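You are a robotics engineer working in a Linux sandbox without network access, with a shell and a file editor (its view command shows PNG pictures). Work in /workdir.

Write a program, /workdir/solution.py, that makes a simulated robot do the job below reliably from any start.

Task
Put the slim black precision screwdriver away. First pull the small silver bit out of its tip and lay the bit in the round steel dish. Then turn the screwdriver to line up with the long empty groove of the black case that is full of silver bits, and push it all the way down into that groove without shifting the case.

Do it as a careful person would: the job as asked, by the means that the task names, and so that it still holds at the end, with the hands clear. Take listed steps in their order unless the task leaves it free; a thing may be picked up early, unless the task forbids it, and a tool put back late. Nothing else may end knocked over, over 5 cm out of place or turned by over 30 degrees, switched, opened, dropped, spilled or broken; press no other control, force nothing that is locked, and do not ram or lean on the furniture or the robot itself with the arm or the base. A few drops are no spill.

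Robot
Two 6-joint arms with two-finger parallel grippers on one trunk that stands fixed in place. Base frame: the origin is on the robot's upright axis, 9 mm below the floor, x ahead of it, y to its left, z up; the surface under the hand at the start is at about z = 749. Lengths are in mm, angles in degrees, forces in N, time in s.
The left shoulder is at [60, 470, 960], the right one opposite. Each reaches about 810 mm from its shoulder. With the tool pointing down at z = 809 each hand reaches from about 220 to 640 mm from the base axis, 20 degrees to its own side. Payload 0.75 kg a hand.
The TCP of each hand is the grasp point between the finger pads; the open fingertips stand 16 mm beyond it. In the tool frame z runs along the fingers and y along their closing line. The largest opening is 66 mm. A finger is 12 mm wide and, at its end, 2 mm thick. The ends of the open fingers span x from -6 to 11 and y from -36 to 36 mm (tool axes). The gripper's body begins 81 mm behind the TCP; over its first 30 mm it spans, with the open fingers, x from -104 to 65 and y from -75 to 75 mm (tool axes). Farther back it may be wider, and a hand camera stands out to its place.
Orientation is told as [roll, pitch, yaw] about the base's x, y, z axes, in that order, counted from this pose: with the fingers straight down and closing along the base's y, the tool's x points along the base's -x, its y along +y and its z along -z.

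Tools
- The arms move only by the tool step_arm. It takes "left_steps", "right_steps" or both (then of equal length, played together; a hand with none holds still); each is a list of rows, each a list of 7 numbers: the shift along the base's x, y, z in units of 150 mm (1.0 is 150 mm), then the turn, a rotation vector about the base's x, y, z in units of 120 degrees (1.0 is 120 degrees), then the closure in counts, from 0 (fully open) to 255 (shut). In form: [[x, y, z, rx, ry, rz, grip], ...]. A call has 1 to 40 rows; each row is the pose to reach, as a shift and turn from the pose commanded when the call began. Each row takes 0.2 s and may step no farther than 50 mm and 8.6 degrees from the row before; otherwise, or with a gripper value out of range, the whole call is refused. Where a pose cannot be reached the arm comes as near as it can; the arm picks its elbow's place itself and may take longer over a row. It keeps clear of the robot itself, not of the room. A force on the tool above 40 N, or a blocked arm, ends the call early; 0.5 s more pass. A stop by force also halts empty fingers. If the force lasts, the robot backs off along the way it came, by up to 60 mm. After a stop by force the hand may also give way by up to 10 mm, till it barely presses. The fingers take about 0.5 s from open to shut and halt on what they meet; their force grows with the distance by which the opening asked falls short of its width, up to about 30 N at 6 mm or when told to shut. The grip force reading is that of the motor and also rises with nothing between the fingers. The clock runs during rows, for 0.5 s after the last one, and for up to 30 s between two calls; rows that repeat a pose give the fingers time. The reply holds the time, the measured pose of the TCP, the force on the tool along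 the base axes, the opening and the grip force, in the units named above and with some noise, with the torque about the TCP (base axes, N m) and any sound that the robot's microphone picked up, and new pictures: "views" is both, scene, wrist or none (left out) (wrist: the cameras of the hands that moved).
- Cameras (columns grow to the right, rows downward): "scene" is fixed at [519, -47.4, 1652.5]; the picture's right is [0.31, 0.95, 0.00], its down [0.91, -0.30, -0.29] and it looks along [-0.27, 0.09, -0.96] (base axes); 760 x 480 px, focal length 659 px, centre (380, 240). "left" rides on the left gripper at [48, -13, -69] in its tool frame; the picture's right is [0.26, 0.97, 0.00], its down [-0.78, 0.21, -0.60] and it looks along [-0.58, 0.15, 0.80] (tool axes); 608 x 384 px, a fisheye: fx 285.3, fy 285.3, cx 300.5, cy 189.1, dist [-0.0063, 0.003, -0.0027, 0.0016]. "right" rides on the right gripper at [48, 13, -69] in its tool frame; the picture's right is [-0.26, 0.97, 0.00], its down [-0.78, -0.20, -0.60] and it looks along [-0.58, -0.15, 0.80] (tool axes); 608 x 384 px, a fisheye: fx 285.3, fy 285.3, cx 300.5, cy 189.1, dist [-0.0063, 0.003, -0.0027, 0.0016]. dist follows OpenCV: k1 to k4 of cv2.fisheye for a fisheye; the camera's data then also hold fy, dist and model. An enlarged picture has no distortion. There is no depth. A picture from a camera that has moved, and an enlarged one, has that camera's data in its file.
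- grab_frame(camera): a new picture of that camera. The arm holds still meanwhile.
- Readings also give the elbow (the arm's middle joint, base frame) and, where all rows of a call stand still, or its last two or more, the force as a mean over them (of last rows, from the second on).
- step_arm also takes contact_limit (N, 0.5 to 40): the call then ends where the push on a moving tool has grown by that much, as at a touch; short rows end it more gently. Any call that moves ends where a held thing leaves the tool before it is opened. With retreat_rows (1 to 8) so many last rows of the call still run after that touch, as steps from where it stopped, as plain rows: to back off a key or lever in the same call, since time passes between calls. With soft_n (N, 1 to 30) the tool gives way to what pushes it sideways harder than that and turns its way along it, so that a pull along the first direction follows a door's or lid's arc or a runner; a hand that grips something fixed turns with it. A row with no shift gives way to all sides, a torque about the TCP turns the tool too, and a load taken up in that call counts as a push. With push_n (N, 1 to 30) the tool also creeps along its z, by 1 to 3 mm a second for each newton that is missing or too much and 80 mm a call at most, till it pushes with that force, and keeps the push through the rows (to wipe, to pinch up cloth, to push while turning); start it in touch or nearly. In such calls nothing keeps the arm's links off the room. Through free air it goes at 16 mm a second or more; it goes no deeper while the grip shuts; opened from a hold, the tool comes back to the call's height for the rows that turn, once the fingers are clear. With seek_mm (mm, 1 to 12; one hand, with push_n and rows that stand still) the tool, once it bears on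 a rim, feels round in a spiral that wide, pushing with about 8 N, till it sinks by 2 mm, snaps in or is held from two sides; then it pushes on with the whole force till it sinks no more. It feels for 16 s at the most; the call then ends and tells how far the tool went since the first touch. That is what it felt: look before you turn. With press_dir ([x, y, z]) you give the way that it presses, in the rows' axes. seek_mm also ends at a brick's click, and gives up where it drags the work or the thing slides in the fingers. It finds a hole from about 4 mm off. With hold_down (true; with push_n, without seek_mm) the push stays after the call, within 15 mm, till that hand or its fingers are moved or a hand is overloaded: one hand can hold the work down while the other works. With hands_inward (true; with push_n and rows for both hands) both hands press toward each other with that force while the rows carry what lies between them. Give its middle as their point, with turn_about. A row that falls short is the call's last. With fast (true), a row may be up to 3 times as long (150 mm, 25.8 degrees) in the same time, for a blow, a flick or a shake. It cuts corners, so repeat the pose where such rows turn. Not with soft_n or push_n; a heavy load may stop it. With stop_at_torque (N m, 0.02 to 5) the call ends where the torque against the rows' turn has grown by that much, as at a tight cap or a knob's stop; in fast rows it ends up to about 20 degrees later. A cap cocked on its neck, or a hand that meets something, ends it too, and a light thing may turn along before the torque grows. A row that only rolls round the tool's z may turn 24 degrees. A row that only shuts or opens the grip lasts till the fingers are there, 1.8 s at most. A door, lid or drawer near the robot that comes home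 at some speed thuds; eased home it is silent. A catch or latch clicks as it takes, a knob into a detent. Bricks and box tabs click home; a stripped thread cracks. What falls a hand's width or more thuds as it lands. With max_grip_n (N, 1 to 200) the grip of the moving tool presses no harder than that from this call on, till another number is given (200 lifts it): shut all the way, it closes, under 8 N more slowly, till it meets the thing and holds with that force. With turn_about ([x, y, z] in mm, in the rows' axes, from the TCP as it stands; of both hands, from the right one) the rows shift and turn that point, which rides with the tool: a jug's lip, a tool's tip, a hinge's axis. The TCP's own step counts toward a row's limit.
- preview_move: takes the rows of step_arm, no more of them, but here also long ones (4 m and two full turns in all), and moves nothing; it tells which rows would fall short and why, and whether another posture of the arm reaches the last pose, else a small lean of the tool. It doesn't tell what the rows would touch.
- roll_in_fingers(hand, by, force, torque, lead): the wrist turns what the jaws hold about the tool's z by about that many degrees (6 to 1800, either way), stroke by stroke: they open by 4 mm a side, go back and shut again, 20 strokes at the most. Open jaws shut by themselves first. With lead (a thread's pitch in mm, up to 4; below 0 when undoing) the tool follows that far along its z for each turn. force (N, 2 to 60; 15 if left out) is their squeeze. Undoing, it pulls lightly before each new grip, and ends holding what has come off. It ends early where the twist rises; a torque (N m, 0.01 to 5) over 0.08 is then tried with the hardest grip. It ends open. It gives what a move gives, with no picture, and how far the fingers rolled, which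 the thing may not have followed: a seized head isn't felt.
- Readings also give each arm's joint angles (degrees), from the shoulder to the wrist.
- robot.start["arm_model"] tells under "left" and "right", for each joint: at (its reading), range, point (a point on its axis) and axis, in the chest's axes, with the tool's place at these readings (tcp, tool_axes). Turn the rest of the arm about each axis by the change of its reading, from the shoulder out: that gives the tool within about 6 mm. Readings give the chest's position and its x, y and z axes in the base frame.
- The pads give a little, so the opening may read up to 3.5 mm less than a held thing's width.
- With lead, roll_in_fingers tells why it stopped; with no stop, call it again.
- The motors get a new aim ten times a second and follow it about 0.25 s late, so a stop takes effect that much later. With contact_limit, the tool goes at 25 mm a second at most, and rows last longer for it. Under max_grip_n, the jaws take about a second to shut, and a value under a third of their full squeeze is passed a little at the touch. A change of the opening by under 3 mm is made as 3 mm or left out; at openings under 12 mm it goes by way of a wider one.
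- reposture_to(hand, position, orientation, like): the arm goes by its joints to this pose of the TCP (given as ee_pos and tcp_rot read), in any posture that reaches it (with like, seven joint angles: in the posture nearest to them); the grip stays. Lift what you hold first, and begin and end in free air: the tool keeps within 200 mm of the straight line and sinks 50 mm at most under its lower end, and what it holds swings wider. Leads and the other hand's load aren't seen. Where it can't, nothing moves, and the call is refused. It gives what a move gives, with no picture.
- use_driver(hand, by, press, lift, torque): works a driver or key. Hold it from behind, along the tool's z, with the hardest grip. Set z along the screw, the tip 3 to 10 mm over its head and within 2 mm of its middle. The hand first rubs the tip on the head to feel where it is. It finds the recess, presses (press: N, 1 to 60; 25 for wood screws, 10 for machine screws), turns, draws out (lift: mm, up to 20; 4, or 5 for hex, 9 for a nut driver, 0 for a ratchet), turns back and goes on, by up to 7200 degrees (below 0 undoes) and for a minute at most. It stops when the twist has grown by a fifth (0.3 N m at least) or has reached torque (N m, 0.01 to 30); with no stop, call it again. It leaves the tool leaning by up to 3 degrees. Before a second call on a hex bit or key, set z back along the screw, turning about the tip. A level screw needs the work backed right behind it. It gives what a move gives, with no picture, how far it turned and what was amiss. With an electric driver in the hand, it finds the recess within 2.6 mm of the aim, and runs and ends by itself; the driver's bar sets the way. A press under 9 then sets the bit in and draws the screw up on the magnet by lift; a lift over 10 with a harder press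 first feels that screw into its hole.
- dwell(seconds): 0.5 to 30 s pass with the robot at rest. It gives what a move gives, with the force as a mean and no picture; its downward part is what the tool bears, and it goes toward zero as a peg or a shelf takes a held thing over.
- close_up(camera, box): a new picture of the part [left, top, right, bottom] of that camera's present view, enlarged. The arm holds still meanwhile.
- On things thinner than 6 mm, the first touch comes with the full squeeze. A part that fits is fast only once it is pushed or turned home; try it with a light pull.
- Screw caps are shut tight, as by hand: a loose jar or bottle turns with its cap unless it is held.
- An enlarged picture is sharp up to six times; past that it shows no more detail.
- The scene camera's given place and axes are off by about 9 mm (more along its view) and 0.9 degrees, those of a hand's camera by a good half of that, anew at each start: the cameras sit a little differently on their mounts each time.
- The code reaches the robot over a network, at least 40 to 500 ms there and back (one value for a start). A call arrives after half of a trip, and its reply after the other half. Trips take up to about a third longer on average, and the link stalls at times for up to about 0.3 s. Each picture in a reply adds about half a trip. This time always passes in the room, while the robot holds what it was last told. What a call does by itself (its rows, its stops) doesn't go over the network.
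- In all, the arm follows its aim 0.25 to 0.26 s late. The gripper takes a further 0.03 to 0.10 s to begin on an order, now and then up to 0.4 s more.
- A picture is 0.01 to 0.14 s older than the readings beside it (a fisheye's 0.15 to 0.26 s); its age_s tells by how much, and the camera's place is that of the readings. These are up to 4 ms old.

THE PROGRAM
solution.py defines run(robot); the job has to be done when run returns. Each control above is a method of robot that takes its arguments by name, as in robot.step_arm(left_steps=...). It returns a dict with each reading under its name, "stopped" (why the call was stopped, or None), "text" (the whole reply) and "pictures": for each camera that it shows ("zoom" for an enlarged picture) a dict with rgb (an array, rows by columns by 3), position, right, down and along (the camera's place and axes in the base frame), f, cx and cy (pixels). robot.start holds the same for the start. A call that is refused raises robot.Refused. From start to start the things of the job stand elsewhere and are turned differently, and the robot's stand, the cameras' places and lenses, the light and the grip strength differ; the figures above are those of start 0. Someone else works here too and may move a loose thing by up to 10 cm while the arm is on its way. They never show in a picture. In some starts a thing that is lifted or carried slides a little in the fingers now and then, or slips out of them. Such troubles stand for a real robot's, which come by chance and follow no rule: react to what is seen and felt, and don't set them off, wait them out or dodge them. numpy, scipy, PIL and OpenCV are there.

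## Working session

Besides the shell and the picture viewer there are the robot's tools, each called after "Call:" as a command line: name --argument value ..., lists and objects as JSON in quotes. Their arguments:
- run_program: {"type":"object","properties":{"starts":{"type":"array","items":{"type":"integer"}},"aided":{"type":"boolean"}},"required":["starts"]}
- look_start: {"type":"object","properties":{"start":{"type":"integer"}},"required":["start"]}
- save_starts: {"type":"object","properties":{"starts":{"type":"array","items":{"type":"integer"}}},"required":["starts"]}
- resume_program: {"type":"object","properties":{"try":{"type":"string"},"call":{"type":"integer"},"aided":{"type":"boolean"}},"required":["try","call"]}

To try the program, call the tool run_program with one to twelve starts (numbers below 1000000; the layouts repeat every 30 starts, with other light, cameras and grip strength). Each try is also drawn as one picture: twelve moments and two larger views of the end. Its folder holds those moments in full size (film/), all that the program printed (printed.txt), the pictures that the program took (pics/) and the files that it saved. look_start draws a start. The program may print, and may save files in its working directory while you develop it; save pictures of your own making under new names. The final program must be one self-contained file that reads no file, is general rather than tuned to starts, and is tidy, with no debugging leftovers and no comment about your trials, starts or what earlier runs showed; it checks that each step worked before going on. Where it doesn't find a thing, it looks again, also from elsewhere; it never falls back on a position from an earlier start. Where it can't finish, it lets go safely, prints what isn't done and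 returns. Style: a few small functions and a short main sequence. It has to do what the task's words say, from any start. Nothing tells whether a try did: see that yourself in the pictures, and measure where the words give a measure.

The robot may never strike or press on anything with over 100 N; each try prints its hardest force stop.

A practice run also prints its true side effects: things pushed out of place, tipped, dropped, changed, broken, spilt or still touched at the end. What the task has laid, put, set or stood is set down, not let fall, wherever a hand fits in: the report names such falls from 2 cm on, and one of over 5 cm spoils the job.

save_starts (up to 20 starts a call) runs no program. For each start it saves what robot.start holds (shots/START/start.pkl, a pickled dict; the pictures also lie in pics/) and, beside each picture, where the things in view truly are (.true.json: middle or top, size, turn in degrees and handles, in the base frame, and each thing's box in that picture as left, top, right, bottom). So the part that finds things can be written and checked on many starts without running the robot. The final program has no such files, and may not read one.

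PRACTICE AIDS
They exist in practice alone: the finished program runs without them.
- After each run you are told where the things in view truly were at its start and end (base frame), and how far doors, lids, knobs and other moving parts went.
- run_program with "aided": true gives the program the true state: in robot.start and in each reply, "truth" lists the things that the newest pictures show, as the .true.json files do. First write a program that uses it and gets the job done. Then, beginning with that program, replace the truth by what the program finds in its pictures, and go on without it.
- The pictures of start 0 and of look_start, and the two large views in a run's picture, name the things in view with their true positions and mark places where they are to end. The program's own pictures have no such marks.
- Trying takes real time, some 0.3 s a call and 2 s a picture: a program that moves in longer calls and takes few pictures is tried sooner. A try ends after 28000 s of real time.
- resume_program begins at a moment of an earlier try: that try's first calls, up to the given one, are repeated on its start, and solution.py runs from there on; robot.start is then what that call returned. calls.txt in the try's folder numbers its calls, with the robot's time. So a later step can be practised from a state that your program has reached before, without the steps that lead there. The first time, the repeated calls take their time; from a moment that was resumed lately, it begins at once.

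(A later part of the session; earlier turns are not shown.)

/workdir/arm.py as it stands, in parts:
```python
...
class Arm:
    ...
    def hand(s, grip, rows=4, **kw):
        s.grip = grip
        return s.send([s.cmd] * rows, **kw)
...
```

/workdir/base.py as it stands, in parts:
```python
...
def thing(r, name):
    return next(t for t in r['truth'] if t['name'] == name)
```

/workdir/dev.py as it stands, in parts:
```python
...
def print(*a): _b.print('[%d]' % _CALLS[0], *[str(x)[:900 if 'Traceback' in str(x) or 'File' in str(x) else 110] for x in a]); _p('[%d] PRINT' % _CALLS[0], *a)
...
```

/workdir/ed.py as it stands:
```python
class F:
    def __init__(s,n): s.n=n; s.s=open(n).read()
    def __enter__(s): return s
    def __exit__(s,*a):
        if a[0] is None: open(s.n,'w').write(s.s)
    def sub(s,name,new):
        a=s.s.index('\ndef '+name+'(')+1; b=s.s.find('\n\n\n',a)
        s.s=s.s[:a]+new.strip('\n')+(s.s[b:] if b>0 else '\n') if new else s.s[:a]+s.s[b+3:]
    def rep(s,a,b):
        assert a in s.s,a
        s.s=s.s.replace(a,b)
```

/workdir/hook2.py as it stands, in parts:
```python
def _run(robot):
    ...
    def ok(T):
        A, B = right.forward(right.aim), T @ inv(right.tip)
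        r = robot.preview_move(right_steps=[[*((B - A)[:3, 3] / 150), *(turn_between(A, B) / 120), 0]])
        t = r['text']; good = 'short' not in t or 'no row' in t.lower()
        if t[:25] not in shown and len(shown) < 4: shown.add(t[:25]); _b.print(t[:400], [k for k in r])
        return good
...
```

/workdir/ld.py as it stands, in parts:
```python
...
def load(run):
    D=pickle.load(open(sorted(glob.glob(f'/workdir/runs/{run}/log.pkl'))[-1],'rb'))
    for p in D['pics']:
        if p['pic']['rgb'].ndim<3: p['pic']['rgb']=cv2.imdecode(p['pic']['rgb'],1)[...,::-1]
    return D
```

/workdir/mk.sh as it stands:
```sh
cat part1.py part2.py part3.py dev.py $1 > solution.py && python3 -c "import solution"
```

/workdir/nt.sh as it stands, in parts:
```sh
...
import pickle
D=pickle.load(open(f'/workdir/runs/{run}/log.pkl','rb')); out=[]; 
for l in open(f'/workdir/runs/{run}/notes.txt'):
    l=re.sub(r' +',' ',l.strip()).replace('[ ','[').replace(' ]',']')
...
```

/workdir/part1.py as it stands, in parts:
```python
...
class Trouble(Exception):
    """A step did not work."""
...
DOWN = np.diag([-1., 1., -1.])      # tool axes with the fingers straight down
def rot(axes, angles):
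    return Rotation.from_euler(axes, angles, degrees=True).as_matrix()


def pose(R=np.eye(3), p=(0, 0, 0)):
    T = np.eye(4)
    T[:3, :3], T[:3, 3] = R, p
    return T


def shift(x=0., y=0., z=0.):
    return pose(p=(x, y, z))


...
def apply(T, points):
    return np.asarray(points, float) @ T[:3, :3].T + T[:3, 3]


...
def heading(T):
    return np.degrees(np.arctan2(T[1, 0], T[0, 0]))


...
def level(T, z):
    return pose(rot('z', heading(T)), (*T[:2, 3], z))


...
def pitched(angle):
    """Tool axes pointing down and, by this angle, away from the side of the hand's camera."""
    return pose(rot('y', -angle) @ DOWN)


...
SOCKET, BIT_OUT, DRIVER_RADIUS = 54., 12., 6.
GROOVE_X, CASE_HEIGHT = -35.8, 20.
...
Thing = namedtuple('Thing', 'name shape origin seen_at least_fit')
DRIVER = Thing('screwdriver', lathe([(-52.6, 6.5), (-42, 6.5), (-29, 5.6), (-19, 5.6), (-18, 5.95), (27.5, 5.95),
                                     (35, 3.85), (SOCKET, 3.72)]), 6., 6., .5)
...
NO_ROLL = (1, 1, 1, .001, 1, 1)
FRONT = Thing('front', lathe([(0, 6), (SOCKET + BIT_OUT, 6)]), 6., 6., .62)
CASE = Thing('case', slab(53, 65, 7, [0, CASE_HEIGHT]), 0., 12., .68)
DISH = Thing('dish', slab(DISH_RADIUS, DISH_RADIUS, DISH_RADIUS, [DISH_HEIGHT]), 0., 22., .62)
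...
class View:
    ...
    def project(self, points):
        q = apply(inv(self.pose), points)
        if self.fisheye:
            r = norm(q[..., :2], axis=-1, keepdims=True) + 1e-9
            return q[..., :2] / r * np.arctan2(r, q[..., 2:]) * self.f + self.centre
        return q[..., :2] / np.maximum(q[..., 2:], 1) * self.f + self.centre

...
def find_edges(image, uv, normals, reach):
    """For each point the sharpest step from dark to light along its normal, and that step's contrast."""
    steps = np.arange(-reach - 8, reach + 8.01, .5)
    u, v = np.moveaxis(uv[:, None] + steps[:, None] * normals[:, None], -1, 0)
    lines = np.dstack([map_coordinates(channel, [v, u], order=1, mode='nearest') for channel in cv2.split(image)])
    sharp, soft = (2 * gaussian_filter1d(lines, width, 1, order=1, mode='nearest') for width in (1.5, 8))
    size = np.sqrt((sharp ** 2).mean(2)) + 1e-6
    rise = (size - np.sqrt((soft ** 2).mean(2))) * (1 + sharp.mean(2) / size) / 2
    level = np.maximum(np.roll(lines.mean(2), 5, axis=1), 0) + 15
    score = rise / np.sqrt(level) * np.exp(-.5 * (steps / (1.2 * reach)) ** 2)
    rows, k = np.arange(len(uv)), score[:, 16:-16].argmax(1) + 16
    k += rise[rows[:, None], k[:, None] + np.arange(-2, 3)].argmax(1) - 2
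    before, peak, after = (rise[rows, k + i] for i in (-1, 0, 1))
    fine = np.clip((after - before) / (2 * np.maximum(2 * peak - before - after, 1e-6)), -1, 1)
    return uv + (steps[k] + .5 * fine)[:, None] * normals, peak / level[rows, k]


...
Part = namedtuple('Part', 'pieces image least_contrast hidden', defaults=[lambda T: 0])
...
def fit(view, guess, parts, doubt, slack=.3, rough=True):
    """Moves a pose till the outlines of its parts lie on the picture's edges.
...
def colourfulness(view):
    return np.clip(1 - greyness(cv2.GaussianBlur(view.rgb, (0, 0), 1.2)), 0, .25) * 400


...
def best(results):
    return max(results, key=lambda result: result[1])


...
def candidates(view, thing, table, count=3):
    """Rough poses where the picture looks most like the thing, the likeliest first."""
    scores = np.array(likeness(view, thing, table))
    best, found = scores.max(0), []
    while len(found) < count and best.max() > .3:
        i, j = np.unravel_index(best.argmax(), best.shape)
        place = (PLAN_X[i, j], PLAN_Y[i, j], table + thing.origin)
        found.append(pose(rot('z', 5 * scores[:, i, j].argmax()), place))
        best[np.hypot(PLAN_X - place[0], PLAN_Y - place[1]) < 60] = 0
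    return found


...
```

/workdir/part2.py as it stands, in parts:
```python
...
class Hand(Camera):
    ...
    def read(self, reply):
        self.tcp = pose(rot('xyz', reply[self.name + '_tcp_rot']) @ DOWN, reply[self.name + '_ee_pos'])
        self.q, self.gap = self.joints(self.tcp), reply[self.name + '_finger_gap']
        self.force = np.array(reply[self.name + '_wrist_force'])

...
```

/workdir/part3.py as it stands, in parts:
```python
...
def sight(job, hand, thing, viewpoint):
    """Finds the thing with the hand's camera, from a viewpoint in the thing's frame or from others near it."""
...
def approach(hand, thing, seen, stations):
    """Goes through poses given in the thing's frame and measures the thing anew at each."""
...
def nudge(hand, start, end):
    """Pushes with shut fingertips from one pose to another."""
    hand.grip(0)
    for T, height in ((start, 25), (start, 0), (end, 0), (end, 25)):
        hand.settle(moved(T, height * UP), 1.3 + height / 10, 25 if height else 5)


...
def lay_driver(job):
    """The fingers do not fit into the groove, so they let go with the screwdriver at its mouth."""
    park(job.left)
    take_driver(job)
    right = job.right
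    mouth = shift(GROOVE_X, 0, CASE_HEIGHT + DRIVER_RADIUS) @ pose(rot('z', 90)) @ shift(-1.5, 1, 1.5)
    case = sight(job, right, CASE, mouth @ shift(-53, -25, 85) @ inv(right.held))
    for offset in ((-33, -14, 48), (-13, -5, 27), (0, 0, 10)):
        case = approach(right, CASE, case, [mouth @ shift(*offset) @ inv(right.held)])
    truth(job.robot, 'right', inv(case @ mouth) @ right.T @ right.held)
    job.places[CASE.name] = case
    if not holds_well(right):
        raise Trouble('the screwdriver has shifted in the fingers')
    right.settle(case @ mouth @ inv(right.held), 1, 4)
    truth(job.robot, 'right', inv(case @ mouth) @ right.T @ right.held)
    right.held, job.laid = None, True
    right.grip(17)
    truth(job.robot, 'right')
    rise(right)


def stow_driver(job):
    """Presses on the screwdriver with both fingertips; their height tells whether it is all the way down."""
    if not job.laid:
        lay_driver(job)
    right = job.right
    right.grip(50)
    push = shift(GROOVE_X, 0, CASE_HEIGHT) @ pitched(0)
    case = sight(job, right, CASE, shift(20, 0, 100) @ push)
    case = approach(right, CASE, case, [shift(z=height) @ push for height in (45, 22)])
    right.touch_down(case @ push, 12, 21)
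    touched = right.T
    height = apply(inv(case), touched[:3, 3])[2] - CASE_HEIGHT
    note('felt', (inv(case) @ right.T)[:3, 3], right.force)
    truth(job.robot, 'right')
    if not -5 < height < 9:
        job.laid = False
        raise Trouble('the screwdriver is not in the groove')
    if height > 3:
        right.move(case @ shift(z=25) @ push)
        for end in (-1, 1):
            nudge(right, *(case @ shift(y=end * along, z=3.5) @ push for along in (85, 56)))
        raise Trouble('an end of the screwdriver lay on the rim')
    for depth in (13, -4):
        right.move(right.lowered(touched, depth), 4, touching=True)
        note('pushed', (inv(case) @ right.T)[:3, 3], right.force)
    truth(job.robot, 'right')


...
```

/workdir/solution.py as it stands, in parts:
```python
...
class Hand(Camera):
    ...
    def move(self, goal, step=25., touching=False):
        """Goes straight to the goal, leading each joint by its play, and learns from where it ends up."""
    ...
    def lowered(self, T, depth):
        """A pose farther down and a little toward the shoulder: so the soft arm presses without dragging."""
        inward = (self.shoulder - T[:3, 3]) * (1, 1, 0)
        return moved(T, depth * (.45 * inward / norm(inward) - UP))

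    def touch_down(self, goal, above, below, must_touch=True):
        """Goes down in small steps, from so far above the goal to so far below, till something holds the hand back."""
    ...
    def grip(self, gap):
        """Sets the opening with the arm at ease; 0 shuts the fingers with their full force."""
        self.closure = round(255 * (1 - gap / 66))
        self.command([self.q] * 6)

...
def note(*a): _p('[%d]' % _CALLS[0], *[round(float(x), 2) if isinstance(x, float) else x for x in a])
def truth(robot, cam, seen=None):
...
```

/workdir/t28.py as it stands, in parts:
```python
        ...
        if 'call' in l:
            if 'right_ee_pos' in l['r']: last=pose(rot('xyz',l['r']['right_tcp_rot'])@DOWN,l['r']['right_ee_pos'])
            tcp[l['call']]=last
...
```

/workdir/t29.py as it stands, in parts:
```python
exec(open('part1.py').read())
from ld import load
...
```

Call:
run_program --starts '[55,60,61,62,63,66,67,69,71,73]'

```text
start 55: the program ran to its end; ended at 158 s after 121 calls; force stops 0; side effects: none; picture: runs/035_start55/film.png
truly, at the start (base frame, mm): precision screwdriver middle [504.0, -41.0, 754.0], turned 0.0 degrees; steel parts dish middle [372.0, 215.0, 763.0], turned -76.0 degrees; bit case groove top [397.0, -177.0, 755.0], turned 159.0 degrees; nut socket bit middle [453.0, -253.0, 769.0], turned 160.0 degrees; kitchen scale tare button middle [582.0, -330.0, 767.0], slid to -0.0 (shut 0.0, open 2.0); nut socket bit middle [439.0, -248.0, 769.0], turned 160.0 degrees; thick hex bit middle [457.0, -243.0, 769.0], turned 160.0 degrees; nut socket bit middle [426.0, -243.0, 769.0], turned 160.0 degrees; thick hex bit middle [443.0, -238.0, 769.0], turned 160.0 degrees; nut socket bit middle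 [412.0, -238.0, 769.0], turned 160.0 degrees; thin hex bit middle [461.0, -233.0, 769.0], turned 160.0 degrees; thick hex bit middle [430.0, -233.0, 769.0], turned 160.0 degrees; nut socket bit middle [399.0, -233.0, 769.0], turned 160.0 degrees; thick hex bit middle [416.0, -228.0, 769.0], turned 160.0 degrees; thin hex bit middle [433.0, -223.0, 769.0], turned 160.0 degrees; flat-tip bit middle [451.0, -218.0, 769.0], turned 160.0 degrees
truly, at the end (base frame, mm): precision screwdriver middle [402.0, -180.0, 761.0], turned -20.0 degrees; steel parts dish middle [371.0, 215.0, 763.0], turned -76.0 degrees; bit case groove top [400.0, -178.0, 755.0], turned 160.0 degrees; nut socket bit middle [402.0, -234.0, 769.0], turned 160.0 degrees; nut socket bit middle [416.0, -239.0, 769.0], turned 160.0 degrees; nut socket bit middle [429.0, -244.0, 769.0], turned 160.0 degrees; nut socket bit middle [443.0, -249.0, 769.0], turned 160.0 degrees; cross-head bit middle [372.0, 210.0, 764.0], turned 171.0 degrees; nut socket bit middle [456.0, -254.0, 769.0], turned 160.0 degrees; thick hex bit middle [420.0, -229.0, 769.0], turned 160.0 degrees; thick hex bit middle [433.0, -234.0, 769.0], turned 160.0 degrees; thick hex bit middle [447.0, -239.0, 769.0], turned 160.0 degrees; thin hex bit middle [410.0, -214.0, 769.0], turned 160.0 degrees; thick hex bit middle [461.0, -244.0, 769.0], turned 160.0 degrees; thin hex bit middle [424.0, -219.0, 769.0], turned 160.0 degrees; thin hex bit middle [437.0, -224.0, 769.0], turned 160.0 degrees
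truly, parts that move: kitchen scale tare button slides from 0 (shut) to 2 (open) mm: -0 at the start, -0 to -0 on the way, -0 at the end

start 60: the program ran to its end; ended at 217 s after 149 calls; force stops 0; side effects: none; picture: runs/035_start60/film.png
truly, at the start (base frame, mm): precision screwdriver middle [449.0, 29.0, 755.0], turned 7.0 degrees; steel parts dish middle [447.0, 133.0, 764.0], turned 165.0 degrees; bit case groove top [362.0, -120.0, 756.0], turned 168.0 degrees; nut socket bit middle [371.0, -175.0, 770.0], turned 168.0 degrees; nut socket bit middle [385.0, -178.0, 770.0], turned 168.0 degrees; bit case middle [397.0, -128.0, 759.0], turned 168.0 degrees; kitchen scale tare button middle [567.0, -245.0, 768.0], slid to -0.0 (shut 0.0, open 2.0); checker test button middle [581.0, 146.0, 777.0], slid to -0.0 (shut 0.0, open 2.0); spare chassis middle [590.0, 1.0, 758.0], turned 3.0 degrees; kitchen scale middle [650.0, -186.0, 758.0], turned -87.0 degrees; battery checker middle [594.0, 176.0, 765.0], turned 3.0 degrees
truly, at the end (base frame, mm): precision screwdriver middle [368.0, -122.0, 762.0], turned 168.0 degrees; steel parts dish middle [446.0, 133.0, 764.0], turned 165.0 degrees; bit case groove top [368.0, -120.0, 756.0], turned 168.0 degrees; motor driver board middle [534.0, 394.0, 755.0], turned 3.0 degrees; nut socket bit middle [378.0, -175.0, 770.0], turned 168.0 degrees; nut socket bit middle [392.0, -178.0, 770.0], turned 169.0 degrees; nut socket bit middle [406.0, -181.0, 770.0], turned 168.0 degrees; nut socket bit middle [421.0, -184.0, 770.0], turned 168.0 degrees; thick hex bit middle [380.0, -165.0, 770.0], turned 169.0 degrees; nut socket bit middle [434.0, -187.0, 770.0], turned 168.0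 degrees; thick hex bit middle [394.0, -168.0, 770.0], turned 168.0 degrees; thick hex bit middle [409.0, -171.0, 770.0], turned 168.0 degrees; thick hex bit middle [423.0, -174.0, 770.0], turned 168.0 degrees; thin hex bit middle [382.0, -154.0, 770.0], turned 168.0 degrees; thick hex bit middle [437.0, -177.0, 770.0], turned 168.0 degrees; thin hex bit middle [397.0, -157.0, 770.0], turned 168.0 degrees
truly, parts that move: kitchen scale tare button slides from 0 (shut) to 2 (open) mm: -0 at the start, -0 to -0 on the way, -0 at the end; checker test button slides from 0 (shut) to 2 (open) mm: -0 at the start, -0 to -0 on the way, -0 at the end; charger start button slides from 0 (shut) to 2 (open) mm: -0 at the start, -0 to -0 on the way, -0 at the end
[41] pull_bit: the right arm was stopped: stopped in row 9 (right hand): the held thing left the tool; the commande

start 61: the program ran to its end; ended at 185 s after 136 calls; force stops 0; side effects: none; picture: runs/035_start61/film.png
truly, at the start (base frame, mm): precision screwdriver middle [478.0, 7.0, 744.0], turned 3.0 degrees; steel parts dish middle [342.0, 250.0, 752.0], turned 93.0 degrees; bit case groove top [380.0, -135.0, 744.0], turned 163.0 degrees; nut socket bit middle [441.0, -208.0, 758.0], turned 163.0 degrees; nut socket bit middle [427.0, -204.0, 758.0], turned 163.0 degrees; nut socket bit middle [413.0, -199.0, 758.0], turned 163.0 degrees; thick hex bit middle [444.0, -197.0, 758.0], turned 163.0 degrees; nut socket bit middle [399.0, -195.0, 758.0], turned 163.0 degrees; thick hex bit middle [430.0, -193.0, 758.0], turned 163.0 degrees; thick hex bit middle [416.0, -189.0, 758.0], turned 163.0 degrees; nut socket bit middle [385.0, -191.0, 758.0], turned 163.0 degrees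; thin hex bit middle [447.0, -187.0, 758.0], turned 163.0 degrees; thin hex bit middle [433.0, -183.0, 758.0], turned 163.0 degrees; thick hex bit middle [402.0, -185.0, 758.0], turned 163.0 degrees; thin hex bit middle [419.0, -179.0, 758.0], turned 163.0 degrees; flat-tip bit middle [450.0, -177.0, 758.0], turned 163.0 degrees
truly, at the end (base frame, mm): precision screwdriver middle [380.0, -136.0, 751.0], turned 73.0 degrees; steel parts dish middle [342.0, 250.0, 752.0], turned 93.0 degrees; bit case groove top [380.0, -137.0, 744.0], turned 163.0 degrees; cross-head bit middle [342.0, 247.0, 753.0], turned 171.0 degrees; nut socket bit middle [385.0, -192.0, 758.0], turned 163.0 degrees; nut socket bit middle [399.0, -196.0, 758.0], turned 163.0 degrees; nut socket bit middle [413.0, -200.0, 758.0], turned 163.0 degrees; nut socket bit middle [427.0, -205.0, 758.0], turned 163.0 degrees; nut socket bit middle [441.0, -209.0, 758.0], turned 163.0 degrees; thick hex bit middle [389.0, -182.0, 758.0], turned 163.0 degrees; thick hex bit middle [403.0, -186.0, 758.0], turned 163.0 degrees; thick hex bit middle [416.0, -190.0, 758.0], turned 163.0 degrees; thick hex bit middle [430.0, -194.0, 758.0], turned 163.0 degrees; thick hex bit middle [444.0, -198.0, 758.0], turned 163.0 degrees; thin hex bit middle [392.0, -171.0, 758.0], turned 163.0 degrees; thin hex bit middle [406.0, -175.0, 758.0], turned 163.0 degrees
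truly, parts that move: charger start button slides from 0 (shut) to 2 (open) mm: -0 at the start, -0 to -0 on the way, -0 at the end

start 62: the program ran to its end; ended at 280 s after 182 calls; force stops 0; side effects: none; picture: runs/035_start62/film.png
truly, at the start (base frame, mm): precision screwdriver middle [467.0, 92.0, 748.0], turned 10.0 degrees; steel parts dish middle [420.0, 387.0, 757.0], turned 12.0 degrees; bit case groove top [386.0, -60.0, 749.0], turned 170.0 degrees; nut socket bit middle [397.0, -115.0, 763.0], turned 170.0 degrees; thick hex bit middle [399.0, -104.0, 763.0], turned 170.0 degrees; nut socket bit middle [411.0, -118.0, 763.0], turned 170.0 degrees; thin hex bit middle [401.0, -93.0, 763.0], turned 170.0 degrees; flat-tip bit middle [403.0, -83.0, 763.0], turned 170.0 degrees; nut socket bit middle [407.0, -61.0, 763.0], turned 170.0 degrees; checker test button middle [594.0, 214.0, 770.0], slid to -0.0 (shut 0.0, open 2.0); pointed bit middle [405.0, -72.0, 763.0], turned 170.0 degrees; thick hex bit middle [413.0, -107.0, 763.0], turned 170.0 degrees; thin hex bit middle [415.0, -96.0, 763.0], turned 170.0 degrees; nut socket bit middle [426.0, -120.0, 763.0], turned 170.0 degrees; flat-tip bit middle [417.0, -85.0, 763.0], turned 170.0 degrees; nut socket bit middle [421.0, -64.0, 763.0], turned 170.0 degrees
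truly, at the end (base frame, mm): precision screwdriver middle [385.0, -61.0, 755.0], turned 80.0 degrees; steel parts dish middle [420.0, 387.0, 757.0], turned 12.0 degrees; bit case groove top [387.0, -59.0, 749.0], turned 169.0 degrees; cross-head bit middle [421.0, 385.0, 758.0], turned -163.0 degrees; motor driver board middle [537.0, 460.0, 747.0], turned 5.0 degrees; brass tip cleaner middle [500.0, 718.0, 754.0], turned -175.0 degrees; soldering iron stand middle [574.0, 553.0, 766.0], turned 5.0 degrees; solder reel middle [535.0, 656.0, 753.0], turned 25.0 degrees; soldering iron middle [606.0, 556.0, 777.0], turned 8.0 degrees; solder wick spool middle [570.0, 721.0, 746.0], turned 55.0 degrees; charger start button middle [641.0, 373.0, 770.0], slid to -0.0 (shut 0.0, open 2.0)
truly, parts that move: checker test button slides from 0 (shut) to 2 (open) mm: -0 at the start, -0 to -0 on the way, -0 at the end; charger start button slides from 0 (shut) to 2 (open) mm: -0 at the start, -0 to -0 on the way, -0 at the end

start 63: the program ran to its end; ended at 207 s after 159 calls; force stops 0; side effects: none; picture: runs/035_start63/film.png
truly, at the start (base frame, mm): precision screwdriver middle [503.0, 31.0, 736.0], turned 8.0 degrees; steel parts dish middle [357.0, 233.0, 745.0], turned -21.0 degrees; bit case groove top [416.0, -119.0, 737.0], turned 168.0 degrees; nut socket bit middle [426.0, -174.0, 751.0], turned 168.0 degrees; nut socket bit middle [440.0, -177.0, 751.0], turned 168.0 degrees; nut socket bit middle [454.0, -180.0, 751.0], turned 168.0 degrees; thick hex bit middle [428.0, -163.0, 751.0], turned 168.0 degrees; nut socket bit middle [469.0, -183.0, 751.0], turned 168.0 degrees; thick hex bit middle [443.0, -166.0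, 751.0], turned 168.0 degrees; thin hex bit middle [431.0, -153.0, 751.0], turned 168.0 degrees; thick hex bit middle [457.0, -170.0, 751.0], turned 168.0 degrees; nut socket bit middle [483.0, -186.0, 751.0], turned 168.0 degrees; thin hex bit middle [445.0, -156.0, 751.0], turned 168.0 degrees; thick hex bit middle [471.0, -173.0, 751.0], turned 168.0 degrees; thin hex bit middle [459.0, -159.0, 751.0], turned 168.0 degrees; flat-tip bit middle [433.0, -142.0, 751.0], turned 168.0 degrees
truly, at the end (base frame, mm): precision screwdriver middle [420.0, -120.0, 743.0], turned -11.0 degrees; steel parts dish middle [357.0, 233.0, 745.0], turned -21.0 degrees; bit case groove top [419.0, -120.0, 737.0], turned 168.0 degrees; cross-head bit middle [355.0, 227.0, 746.0], turned 164.0 degrees; motor driver board middle [586.0, 396.0, 736.0], turned 3.0 degrees; nut socket bit middle [430.0, -175.0, 751.0], turned 168.0 degrees; soldering iron stand middle [626.0, 488.0, 754.0], turned 3.0 degrees; nut socket bit middle [458.0, -181.0, 751.0], turned 168.0 degrees; thick hex bit middle [431.0, -164.0, 751.0], turned 165.0 degrees; nut socket bit middle [472.0, -183.0, 751.0], turned 168.0 degrees
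truly, parts that move: charger start button slides from 0 (shut) to 2 (open) mm: -0 at the start, -0 to -0 on the way, -0 at the end; checker test button slides from 0 (shut) to 2 (open) mm: -0 at the start, -0 to -0 on the way, -0 at the end; kitchen scale tare button slides from 0 (shut) to 2 (open) mm: -0 at the start, -0 to -0 on the way, -0 at the end

start 66: the program ran to its end; ended at 387 s after 217 calls; force stops 0; side effects: none; picture: runs/035_start66/film.png
truly, at the start (base frame, mm): precision screwdriver middle [489.0, 48.0, 743.0], turned 0.0 degrees; steel parts dish middle [389.0, 215.0, 751.0], turned -116.0 degrees; bit case groove top [384.0, -89.0, 744.0], turned 160.0 degrees; nut socket bit middle [386.0, -145.0, 758.0], turned 160.0 degrees; nut socket bit middle [399.0, -150.0, 758.0], turned 160.0 degrees; nut socket bit middle [413.0, -155.0, 758.0], turned 160.0 degrees; nut socket bit middle [427.0, -160.0, 758.0], turned 160.0 degrees; nut socket bit middle [404.0, -94.0, 758.0], turned 160.0 degrees; nut socket bit middle [418.0, -98.0, 758.0], turned 160.0 degrees; nut socket bit middle [440.0, -164.0, 758.0], turned 160.0 degrees; nut socket bit middle [432.0, -103.0, 758.0], turned 160.0 degrees; bit case middle [417.0, -101.0, 746.0], turned 160.0 degrees; kitchen scale tare button middle [570.0, -239.0, 756.0], slid to -0.0 (shut 0.0, open 2.0); checker test button middle [635.0, 146.0, 764.0], slid to -0.0 (shut 0.0, open 2.0); spare chassis middle [625.0, 2.0, 745.0], turned -5.0 degrees; battery checker middle [651.0, 175.0, 752.0], turned -5.0 degrees
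truly, at the end (base frame, mm): precision screwdriver middle [383.0, -90.0, 750.0], turned -110.0 degrees; steel parts dish middle [388.0, 215.0, 751.0], turned -116.0 degrees; bit case groove top [383.0, -89.0, 744.0], turned 160.0 degrees; cross-head bit middle [389.0, 214.0, 752.0], turned 172.0 degrees; pliers middle [607.0, -556.0, 744.0], turned 95.0 degrees; motor driver board middle [620.0, 399.0, 741.0], turned -5.0 degrees; nut socket bit middle [386.0, -145.0, 758.0], turned 160.0 degrees; nut socket bit middle [399.0, -150.0, 758.0], turned 160.0 degrees; nut socket bit middle [413.0, -155.0, 758.0], turned 160.0 degrees; nut socket bit middle [427.0, -160.0, 758.0], turned 160.0 degrees; nut socket bit middle [440.0, -165.0, 758.0], turned 160.0 degrees; brass tip cleaner middle [627.0, 659.0, 749.0], turned -5.0 degrees
truly, parts that move: kitchen scale tare button slides from 0 (shut) to 2 (open) mm: -0 at the start, -0 to -0 on the way, -0 at the end; checker test button slides from 0 (shut) to 2 (open) mm: -0 at the start, -0 to -0 on the way, -0 at the end; charger start button slides from 0 (shut) to 2 (open) mm: -0 at the start, -0 to -0 on the way, -0 at the end; black clamp screw turns from 0 (shut) to 771 (open) degrees: 0 at the start, 0 to 0 on the way, 0 at the end; silver clamp screw turns from 0 (shut) to 771 (open) degrees: 0 at the start, 0 to 0 on the way, 0 at the end
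[49] pull_bit: the left arm was stopped: stopped in row 4 (left hand): the held thing left the tool; the commanded

start 67: the program ran to its end; ended at 452 s after 279 calls; force stops 0; side effects: none; picture: runs/035_start67/film.png
truly, at the start (base frame, mm): precision screwdriver middle [464.0, 27.0, 753.0], turned 2.0 degrees; steel parts dish middle [454.0, 287.0, 762.0], turned 119.0 degrees; bit case groove top [364.0, -114.0, 754.0], turned 162.0 degrees; nut socket bit middle [368.0, -169.0, 768.0], turned 162.0 degrees; nut socket bit middle [382.0, -174.0, 768.0], turned 162.0 degrees; nut socket bit middle [395.0, -178.0, 768.0], turned 162.0 degrees; nut socket bit middle [409.0, -183.0, 768.0], turned 162.0 degrees; thick hex bit middle [371.0, -159.0, 768.0], turned 162.0 degrees; thick hex bit middle [385.0, -163.0, 768.0], turned 162.0 degrees; thick hex bit middle [399.0, -168.0, 768.0], turned 162.0 degrees; nut socket bit middle [423.0, -187.0, 768.0], turned 162.0 degrees; thin hex bit middle [374.0, -149.0, 768.0], turned 162.0 degrees; thin hex bit middle [388.0, -153.0, 768.0], turned 162.0 degrees; thick hex bit middle [413.0, -172.0, 768.0], turned 162.0 degrees; thin hex bit middle [402.0, -157.0, 768.0], turned 162.0 degrees; thin hex bit middle [416.0, -162.0, 768.0], turned 162.0 degrees
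truly, at the end (base frame, mm): precision screwdriver middle [364.0, -117.0, 760.0], turned -18.0 degrees; steel parts dish middle [454.0, 287.0, 762.0], turned 119.0 degrees; bit case groove top [364.0, -114.0, 754.0], turned 162.0 degrees; cross-head bit middle [455.0, 285.0, 762.0], turned 1.0 degrees; nut socket bit middle [368.0, -169.0, 768.0], turned 162.0 degrees; nut socket bit middle [382.0, -174.0, 768.0], turned 162.0 degrees; nut socket bit middle [395.0, -178.0, 768.0], turned 162.0 degrees; nut socket bit middle [409.0, -183.0, 768.0], turned 162.0 degrees; nut socket bit middle [423.0, -187.0, 768.0], turned 162.0 degrees; brass tip cleaner middle [581.0, 642.0, 760.0], turned -3.0 degrees; motor driver board middle [583.0, 382.0, 752.0], turned -3.0 degrees; thick hex bit middle [371.0, -159.0, 768.0], turned 162.0 degrees; thick hex bit middle [385.0, -163.0, 768.0], turned 162.0 degrees; thick hex bit middle [399.0, -168.0, 768.0], turned 162.0 degrees; pliers middle [604.0, -573.0, 755.0], turned 97.0 degrees; thick hex bit middle [413.0, -172.0, 768.0], turned 162.0 degrees
truly, parts that move: charger start button slides from 0 (shut) to 2 (open) mm: -0 at the start, -0 to -0 on the way, -0 at the end; checker test button slides from 0 (shut) to 2 (open) mm: -0 at the start, -0 to -0 on the way, -0 at the end
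[81] pull_bit: the right arm was stopped: stopped in row 4 (right hand): the held thing left the tool; the commande
[135] pull_bit: the left arm was stopped: stopped in row 4 (left hand): the held thing left the tool; the commanded

start 69: the program ran to its end; ended at 232 s after 179 calls; force stops 0; side effects: none; picture: runs/035_start69/film.png
truly, at the start (base frame, mm): precision screwdriver middle [471.0, 29.0, 737.0], turned 1.0 degrees; steel parts dish middle [467.0, 279.0, 746.0], turned -95.0 degrees; bit case groove top [369.0, -110.0, 738.0], turned 161.0 degrees; nut socket bit middle [372.0, -166.0, 752.0], turned 161.0 degrees; nut socket bit middle [386.0, -171.0, 752.0], turned 161.0 degrees; nut socket bit middle [399.0, -175.0, 752.0], turned 161.0 degrees; nut socket bit middle [413.0, -180.0, 752.0], turned 161.0 degrees; thick hex bit middle [375.0, -156.0, 752.0], turned 161.0 degrees; thick hex bit middle [389.0, -160.0, 752.0], turned 161.0 degrees; nut socket bit middle [427.0, -185.0, 752.0], turned 161.0 degrees; thick hex bit middle [403.0, -165.0, 752.0], turned 161.0 degrees; thick hex bit middle [417.0, -170.0, 752.0], turned 161.0 degrees; thin hex bit middle [379.0, -145.0, 752.0], turned 161.0 degrees; thin hex bit middle [393.0, -150.0, 752.0], turned 161.0 degrees; thin hex bit middle [406.0, -155.0, 752.0], turned 161.0 degrees; thick hex bit middle [430.0, -174.0, 752.0], turned 161.0 degrees
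truly, at the end (base frame, mm): precision screwdriver middle [369.0, -111.0, 744.0], turned 160.0 degrees; steel parts dish middle [466.0, 279.0, 746.0], turned -94.0 degrees; bit case groove top [369.0, -111.0, 738.0], turned 161.0 degrees; cross-head bit middle [469.0, 274.0, 747.0], turned -176.0 degrees; motor driver board middle [596.0, 382.0, 737.0], turned -4.0 degrees; nut socket bit middle [372.0, -166.0, 752.0], turned 161.0 degrees; nut socket bit middle [386.0, -171.0, 752.0], turned 161.0 degrees; nut socket bit middle [400.0, -176.0, 752.0], turned 161.0 degrees; brass tip cleaner middle [598.0, 642.0, 743.0], turned -4.0 degrees; nut socket bit middle [413.0, -180.0, 752.0], turned 161.0 degrees; nut socket bit middle [427.0, -185.0, 752.0], turned 161.0 degrees; pliers middle [601.0, -573.0, 739.0], turned 96.0 degrees; thick hex bit middle [390.0, -161.0, 752.0], turned 161.0 degrees; thick hex bit middle [403.0, -165.0, 752.0], turned 161.0 degrees; thick hex bit middle [417.0, -170.0, 752.0], turned 161.0 degrees; thick hex bit middle [431.0, -175.0, 752.0], turned 161.0 degrees
truly, parts that move: charger start button slides from 0 (shut) to 2 (open) mm: -0 at the start, -0 to -0 on the way, -0 at the end; checker test button slides from 0 (shut) to 2 (open) mm: -0 at the start, -0 to -0 on the way, -0 at the end

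start 71: the program ran to its end; ended at 182 s after 131 calls; force stops 0; side effects: none; picture: runs/035_start71/film.png
truly, at the start (base frame, mm): precision screwdriver middle [442.0, 27.0, 751.0], turned 2.0 degrees; steel parts dish middle [381.0, 211.0, 759.0], turned 103.0 degrees; bit case groove top [341.0, -113.0, 752.0], turned 162.0 degrees; nut socket bit middle [372.0, -178.0, 766.0], turned 162.0 degrees; nut socket bit middle [359.0, -173.0, 766.0], turned 162.0 degrees; nut socket bit middle [386.0, -182.0, 766.0], turned 162.0 degrees; nut socket bit middle [345.0, -169.0, 766.0], turned 162.0 degrees; nut socket bit middle [400.0, -187.0, 766.0], turned 162.0 degrees; thick hex bit middle [376.0, -167.0, 766.0], turned 162.0 degrees; thick hex bit middle [362.0, -163.0, 766.0], turned 162.0 degrees; thick hex bit middle [389.0, -172.0, 766.0], turned 162.0 degrees; thick hex bit middle [348.0, -158.0, 766.0], turned 162.0 degrees; thick hex bit middle [403.0, -176.0, 766.0], turned 162.0 degrees; thin hex bit middle [379.0, -157.0, 766.0], turned 162.0 degrees; thin hex bit middle [365.0, -153.0, 766.0], turned 162.0 degrees; thin hex bit middle [393.0, -162.0, 766.0], turned 162.0 degrees
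truly, at the end (base frame, mm): precision screwdriver middle [343.0, -113.0, 758.0], turned -18.0 degrees; steel parts dish middle [381.0, 211.0, 759.0], turned 103.0 degrees; bit case groove top [341.0, -113.0, 752.0], turned 162.0 degrees; cross-head bit middle [378.0, 205.0, 760.0], turned 164.0 degrees; pliers middle [578.0, -574.0, 753.0], turned 97.0 degrees; nut socket bit middle [359.0, -173.0, 766.0], turned 162.0 degrees; nut socket bit middle [373.0, -178.0, 766.0], turned 162.0 degrees; nut socket bit middle [345.0, -169.0, 766.0], turned 162.0 degrees; nut socket bit middle [386.0, -182.0, 766.0], turned 162.0 degrees; nut socket bit middle [400.0, -187.0, 766.0], turned 162.0 degrees; thick hex bit middle [362.0, -163.0, 766.0], turned 162.0 degrees; thick hex bit middle [376.0, -167.0, 766.0], turned 162.0 degrees; thick hex bit middle [390.0, -172.0, 766.0], turned 162.0 degrees; thick hex bit middle [404.0, -176.0, 766.0], turned 162.0 degrees; thin hex bit middle [366.0, -152.0, 766.0], turned 162.0 degrees; kitchen scale tare button middle [532.0, -258.0, 764.0], slid to -0.0 (shut 0.0, open 2.0)
truly, parts that move: checker test button slides from 0 (shut) to 2 (open) mm: -0 at the start, -0 to -0 on the way, -0 at the end; charger start button slides from 0 (shut) to 2 (open) mm: -0 at the start, -0 to -0 on the way, -0 at the end; kitchen scale tare button slides from 0 (shut) to 2 (open) mm: -0 at the start, -0 to -0 on the way, -0 at the end

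start 73: the program ran to its end; ended at 251 s after 167 calls; force stops 0; side effects: none; picture: runs/035_start73/film.png
truly, at the start (base frame, mm): precision screwdriver middle [505.0, -9.0, 755.0], turned 0.0 degrees; steel parts dish middle [477.0, 118.0, 764.0], turned 153.0 degrees; bit case groove top [397.0, -145.0, 756.0], turned 159.0 degrees; nut socket bit middle [399.0, -201.0, 770.0], turned 160.0 degrees; nut socket bit middle [412.0, -206.0, 770.0], turned 159.0 degrees; nut socket bit middle [426.0, -211.0, 770.0], turned 159.0 degrees; nut socket bit middle [440.0, -217.0, 770.0], turned 159.0 degrees; nut socket bit middle [453.0, -222.0, 770.0], turned 159.0 degrees; nut socket bit middle [418.0, -150.0, 770.0], turned 160.0 degrees; nut socket bit middle [432.0, -155.0, 770.0], turned 160.0 degrees; nut socket bit middle [445.0, -160.0, 770.0], turned 160.0 degrees; bit case middle [431.0, -158.0, 759.0], turned 159.0 degrees; kitchen scale tare button middle [582.0, -298.0, 768.0], slid to -0.0 (shut 0.0, open 2.0); kitchen scale middle [673.0, -252.0, 758.0], turned -96.0 degrees
truly, at the end (base frame, mm): precision screwdriver middle [398.0, -146.0, 762.0], turned 69.0 degrees; steel parts dish middle [475.0, 118.0, 764.0], turned 153.0 degrees; bit case groove top [398.0, -145.0, 756.0], turned 159.0 degrees; nut socket bit middle [426.0, -211.0, 770.0], turned 159.0 degrees; nut socket bit middle [440.0, -216.0, 770.0], turned 159.0 degrees; nut socket bit middle [453.0, -221.0, 770.0], turned 159.0 degrees; thick hex bit middle [417.0, -196.0, 770.0], turned 159.0 degrees; thick hex bit middle [430.0, -201.0, 770.0], turned 159.0 degrees; thick hex bit middle [444.0, -206.0, 770.0], turned 159.0 degrees; thick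 hex bit middle [457.0, -211.0, 770.0], turned 159.0 degrees; thin hex bit middle [407.0, -180.0, 770.0], turned 159.0 degrees; thin hex bit middle [420.0, -185.0, 770.0], turned 159.0 degrees; thin hex bit middle [434.0, -191.0, 770.0], turned 159.0 degrees; thin hex bit middle [448.0, -196.0, 770.0], turned 159.0 degrees; thin hex bit middle [461.0, -201.0, 770.0], turned 159.0 degrees; flat-tip bit middle [411.0, -170.0, 770.0], turned 159.0 degrees
truly, parts that move: kitchen scale tare button slides from 0 (shut) to 2 (open) mm: -0 at the start, -0 to -0 on the way, -0 at the end; checker test button slides from 0 (shut) to 2 (open) mm: -0 at the start, -0 to -0 on the way, -0 at the end
```

```bash
cd /workdir && cat > t31.py <<'P'
exec(open('part1.py').read())
import pickle,sys,re
np.set_printoptions(precision=1,suppress=True,linewidth=200)
for run in sys.argv[1:]:
    run=run.replace('_','_start'); D=pickle.load(open(f'runs/{run}/log.pkl','rb'))
    h=[e for e in D['log'] if e.get('thing')=='screwdriver' and not np.isscalar(e['doubt'])][-1]; c0=D['pics'][h['n']]['call']
    B={}
    for e in D['log']:
        if e.get('thing')=='case' and e['q']>B.get(e['n'],dict(q=.68))['q']: B[e['n']]=e
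    C=B[max(n for n in B if n<h['n'])]['T']; print(run); held=None; k=0
    for l in D['log']:
        if 'call' in l and l['call']>=c0-2 and 'right_steps' in l['kw']:
            x=l['r']; H=pose(rot('xyz',x['right_tcp_rot'])@DOWN,x['right_ee_pos'])
            if held is None: held=inv(H)@h['guess']
            d=inv(C)@H@held
            print(' ',l['call'],d[:3,3],round(heading(d),1),np.array(x['right_wrist_force']),x['right_finger_gap'])
            k+=x['right_finger_gap']>14
            if k==2: break
    print('  later',[(inv(C)@B[n]['T'])[:3,3] for n in B if n>h['n']], re.findall(r'felt (\[.*?\])',open(f'runs/{run}/notes.txt').read()))
P
python3 t31.py 035_60 035_55 035_63 035_61 035_67 035_71
```

```text
035_start60
  121 [-36.7  -0.1  37.6] 90.0 [-9.6 -8.9  4.2] 11.4
  124 [-37.8  -2.4  28.2] 89.9 [3.2 1.8 5.7] 11.4
  125 [-36.6  -1.4  28.2] 90.0 [-4.5 -3.8  6.8] 11.4
  126 [-36.6  -0.6  28.1] 90.0 [-2.7 -1.2 -2.6] 17.4
  127 [-33.8   2.9  96.7] 90.1 [ -1.4   0.6 -10. ] 17.4
  later [array([ 0.3,  3.7, -3.2]), array([ 1.2,  3.1, -2.7]), array([ 1.4,  2.5, -2.4])] ['[-35.4  -0.   19.9]']
035_start55
  94 [-37.   -2.   37.1] 90.1 [-9.  -5.9  5.3] 11.6
  97 [-37.   -0.5  28.6] 89.6 [2.6 0.9 5. ] 11.6
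  98 [-37.6  -1.7  27.7] 90.3 [-9.2 -5.6  5. ] 11.6
  99 [-36.5  -0.9  28.1] 90.2 [2.2 1.3 0. ] 17.5
  100 [-30.3  -2.   99. ] 90.0 [-0.3 -0.1 -9.6] 17.5
  later [array([13.7, -0.1, -2.7]), array([ 9.8,  2. , -0.7]), array([ 8.3,  2.6, -0.7])] ['[-35.1   1.1  20.7]']
035_start63
  128 [-35.7   0.9  38.2] 90.1 [-0.7 -0.5 -9.8] 11.5
  131 [-38.5  -2.8  27.6] 90.7 [2.8 1.3 7.4] 11.5
  132 [-36.3  -2.1  27.2] 90.0 [-6.3 -4.   5.3] 11.5
  133 [-35.3  -2.3  27.4] 89.7 [-0.3  0.4 -0.8] 16.5
  134 [-35.5   1.9  93. ] 89.7 [ 0.9  0.4 -9.1] 16.5
  later [array([-7. ,  5.7, -7.2]), array([-4.6, -0.3, -5.8]), array([-2.9, -1.8, -4.9])] ['[-34.5  -0.1  20.3]']
035_start61
  103 [-37.7  -1.2  37.4] 90.1 [-7.9 -5.  -2.8] 11.4
  106 [-36.6  -1.3  29.2] 90.4 [-0.1  0.5  6. ] 11.4
  107 [-35.8   0.   29.1] 89.8 [ 0.9 -1.6  6.9] 11.4
  108 [-35.9  -0.4  28.9] 90.0 [-3.  -1.8  7. ] 11.4
  109 [-36.2  -0.7  28.9] 89.2 [5.4 5.3 6.5] 11.4
  110 [-36.4  -0.9  28.8] 89.9 [-2.  -2.6  7.4] 11.4
  111 [-36.5  -1.   28.8] 89.9 [-1.2 -2.8 10.2] 11.4
  112 [-36.5  -1.   28.8] 90.0 [-2.3 -1.5  9.1] 11.4
  113 [-36.4  -1.1  28.8] 90.0 [-1.5 -1.2 11.5] 11.4
  114 [-36.9  -0.8  29.1] 90.0 [6.3 4.6 2.7] 17.5
  115 [-39.1  -5.6  94.9] 90.2 [ -1.6  -0.9 -10.9] 17.5
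  later [array([ 2. , -9.2,  3.9]), array([ 0.5, -5.7,  3.5]), array([ 0. , -4.7,  3.8])] ['[-35.5  -0.4  19.6]']
035_start67
  246 [-37.1  -2.3  37. ] 90.0 [ -0.8  -0.6 -10. ] 11.3
  249 [-37.2  -0.8  28.4] 90.4 [1.5 0.  6.8] 11.3
  250 [-36.8  -2.   26.9] 90.4 [-3.3 -1.8  3.9] 11.3
  251 [-36.   -4.   26.3] 90.2 [-0.5 -0.7 -4.2] 17.2
  252 [-37.3  -3.8  96.1] 90.0 [ 1.4  1.5 -8.8] 17.2
  later [array([-5.4, -9.6,  2.6]), array([-3.3, -7.6,  1.9]), array([-2.9, -6.7,  1.8])] ['[-35.4  -0.4  20.2]']
035_start71
  100 [-37.1  -1.9  37.4] 90.4 [ 5.3  5.  -2.6] 11.5
  103 [-36.1  -1.3  27.8] 89.9 [ 2.  -0.4  5.1] 11.5
  104 [-36.5  -0.7  28.1] 90.1 [ 2.2  3.1 -0.8] 17.5
  105 [-38.9  -0.1  92.5] 90.1 [ -1.2  -1.1 -10.3] 17.5
  later [array([ 1.1, -8.6, -3.8]), array([  3.5, -10. ,  -4.1]), array([ 4.9, -9.9, -3.9])] ['[-36.4  -1.2  19.9]']
```

```bash
cd /workdir && python3 - <<'P'
from ed import F
with F('part3.py') as f:
    f.rep("shift(-1.5, 1, 1.5)","shift(-1.5, 1, 4.5)")
    f.rep("shift(-53, -25, 85)","shift(-53, -25, 82)")
    f.rep("((-33, -14, 48), (-13, -5, 27), (0, 0, 10))","((-33, -14, 45), (-13, -5, 25), (0, 0, 9))")
    f.rep("so they let go with the screwdriver at its mouth.","so they let go at its mouth, just clear of the case.")
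with F('part1.py') as f:
    f.rep("Thing('front',","Thing('tip of the screwdriver',")
P
cat > mkfinal.sh <<'P'
cat part1.py part2.py part3.py | grep -vE '^\s*(note|truth)\(' > solution.py && python3 -c "import solution" && wc -l solution.py
P
sh mkfinal.sh; awk 'length>120{print FILENAME":"FNR": "$0}' solution.py; python3 -m pyflakes solution.py 2>&1 | head; grep -n "note\|truth" solution.py
```

```text
1174 solution.py
solution.py:249:             uv = view.project(apply(guess, points + tries[:, None, :3] + np.cross(np.radians(tries[:, None, 3:]), points)))
solution.py:331:     T, shares = fit(view, guess, [Part(DISH.shape, colourfulness(view), .015)], np.minimum(doubt, (99, 99, 99, 1, 1, 1)), 2)
solution.py:346:     fitter = fit_driver if thing is DRIVER else fit_driver_front if thing is FRONT else fit_case if thing is CASE else fit_dish
solution.py:389:     """The screwdriver's pose in the case's frame, from what has changed between two pictures; None if it is not there."""
solution.py:828:     driver = min((pose(rot('z', turn), (*job.spot[:2], hand.table + DRIVER_RADIUS)) for turn in (20, 40, 0, 60, -20, 80)),
python3.13: No module named pyflakes
1126:    """After a step went wrong: notes what has left the hands and lifts them clear."""
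```

```bash
cd /workdir && python3 - <<'P'
from ed import F
with F('part1.py') as f:
    f.rep('''            uv = view.project(apply(guess, points + tries[:, None, :3] + np.cross(np.radians(tries[:, None, 3:]), points)))
''','''            offsets = tries[:, None, :3] + np.cross(np.radians(tries[:, None, 3:]), points)
            uv = view.project(apply(guess, points + offsets))
''')
    f.rep('''    T, shares = fit(view, guess, [Part(DISH.shape, colourfulness(view), .015)], np.minimum(doubt, (99, 99, 99, 1, 1, 1)), 2)
''','''    rim = Part(DISH.shape, colourfulness(view), .015)
    T, shares = fit(view, guess, [rim], np.minimum(doubt, (99, 99, 99, 1, 1, 1)), 2)
''')
    f.rep('''    fitter = fit_driver if thing is DRIVER else fit_driver_front if thing is FRONT else fit_case if thing is CASE else fit_dish
    return fitter(view''','''    fitters = {DRIVER.name: fit_driver, FRONT.name: fit_driver_front, CASE.name: fit_case, DISH.name: fit_dish}
    return fitters[thing.name](view''')
    f.rep("from what has changed between two pictures; None if it is not there.","from the change between two pictures; None if it is not there.")
    f.rep("    level = np.maximum(np.roll","    brightness = np.maximum(np.roll")
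    f.rep("np.sqrt(level)","np.sqrt(brightness)"); f.rep("peak / level[rows, k]","peak / brightness[rows, k]")
    f.rep('''    best, found = scores.max(0), []
    while len(found) < count and best.max() > .3:
        i, j = np.unravel_index(best.argmax(), best.shape)''','''    peaks, found = scores.max(0), []
    while len(found) < count and peaks.max() > .3:
        i, j = np.unravel_index(peaks.argmax(), peaks.shape)''')
    f.rep("        best[np.hypot(","        peaks[np.hypot(")
with F('part3.py') as f:
    f.rep('''    driver = min((pose(rot('z', turn), (*job.spot[:2], hand.table + DRIVER_RADIUS)) for turn in (20, 40, 0, 60, -20, 80)),
''','''    middle = (*job.spot[:2], hand.table + DRIVER_RADIUS)
    driver = min((pose(rot('z', turn), middle) for turn in (20, 40, 0, 60, -20, 80)),
''')
    f.sub('stow_driver','''def stow_driver(job):
    """Pushes on the screwdriver with both fingertips; their height tells whether it is all the way down."""
    if not job.laid:
        lay_driver(job)
    right = job.right
    right.grip(50)
    push = shift(GROOVE_X, 0, CASE_HEIGHT) @ pitched(0)
    case = sight(job, right, CASE, shift(20, 0, 100) @ push)
    case = approach(right, CASE, case, [shift(z=height) @ push for height in (45, 22)])
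    right.touch_down(case @ push, 15, 21)
    touched = right.T
    note('felt', (inv(case) @ right.T)[:3, 3], right.force)
    truth(job.robot, 'right')
    if not -5 < (inv(case) @ touched - push)[2, 3] < 10.5:
        job.laid = False
        raise Trouble('the screwdriver is not in the groove')
    right.move(right.lowered(touched, 13), 4, touching=True)
    stands_out = (inv(case) @ right.T - push)[2, 3]
    note('pushed', (inv(case) @ right.T)[:3, 3], right.force)
    right.move(right.lowered(touched, -4), 4, touching=True)
    truth(job.robot, 'right')
    if stands_out > 3.5:
        right.move(case @ shift(z=25) @ push)
        for end in (-1, 1):
            nudge(right, *(case @ shift(y=end * along, z=3.5) @ push for along in (85, 56)))
        raise Trouble('an end of the screwdriver lay on the rim')
''')
P
sh mk.sh; sed -i 's/shift(-1.5, 1, 4.5)/shift(-11 if job.spot[1] + job.places[DISH.name][0, 3] < 420 else 10, 1, 4.5)/' solution.py; grep -c "else 10, 1" solution.py
```

```text
1
```

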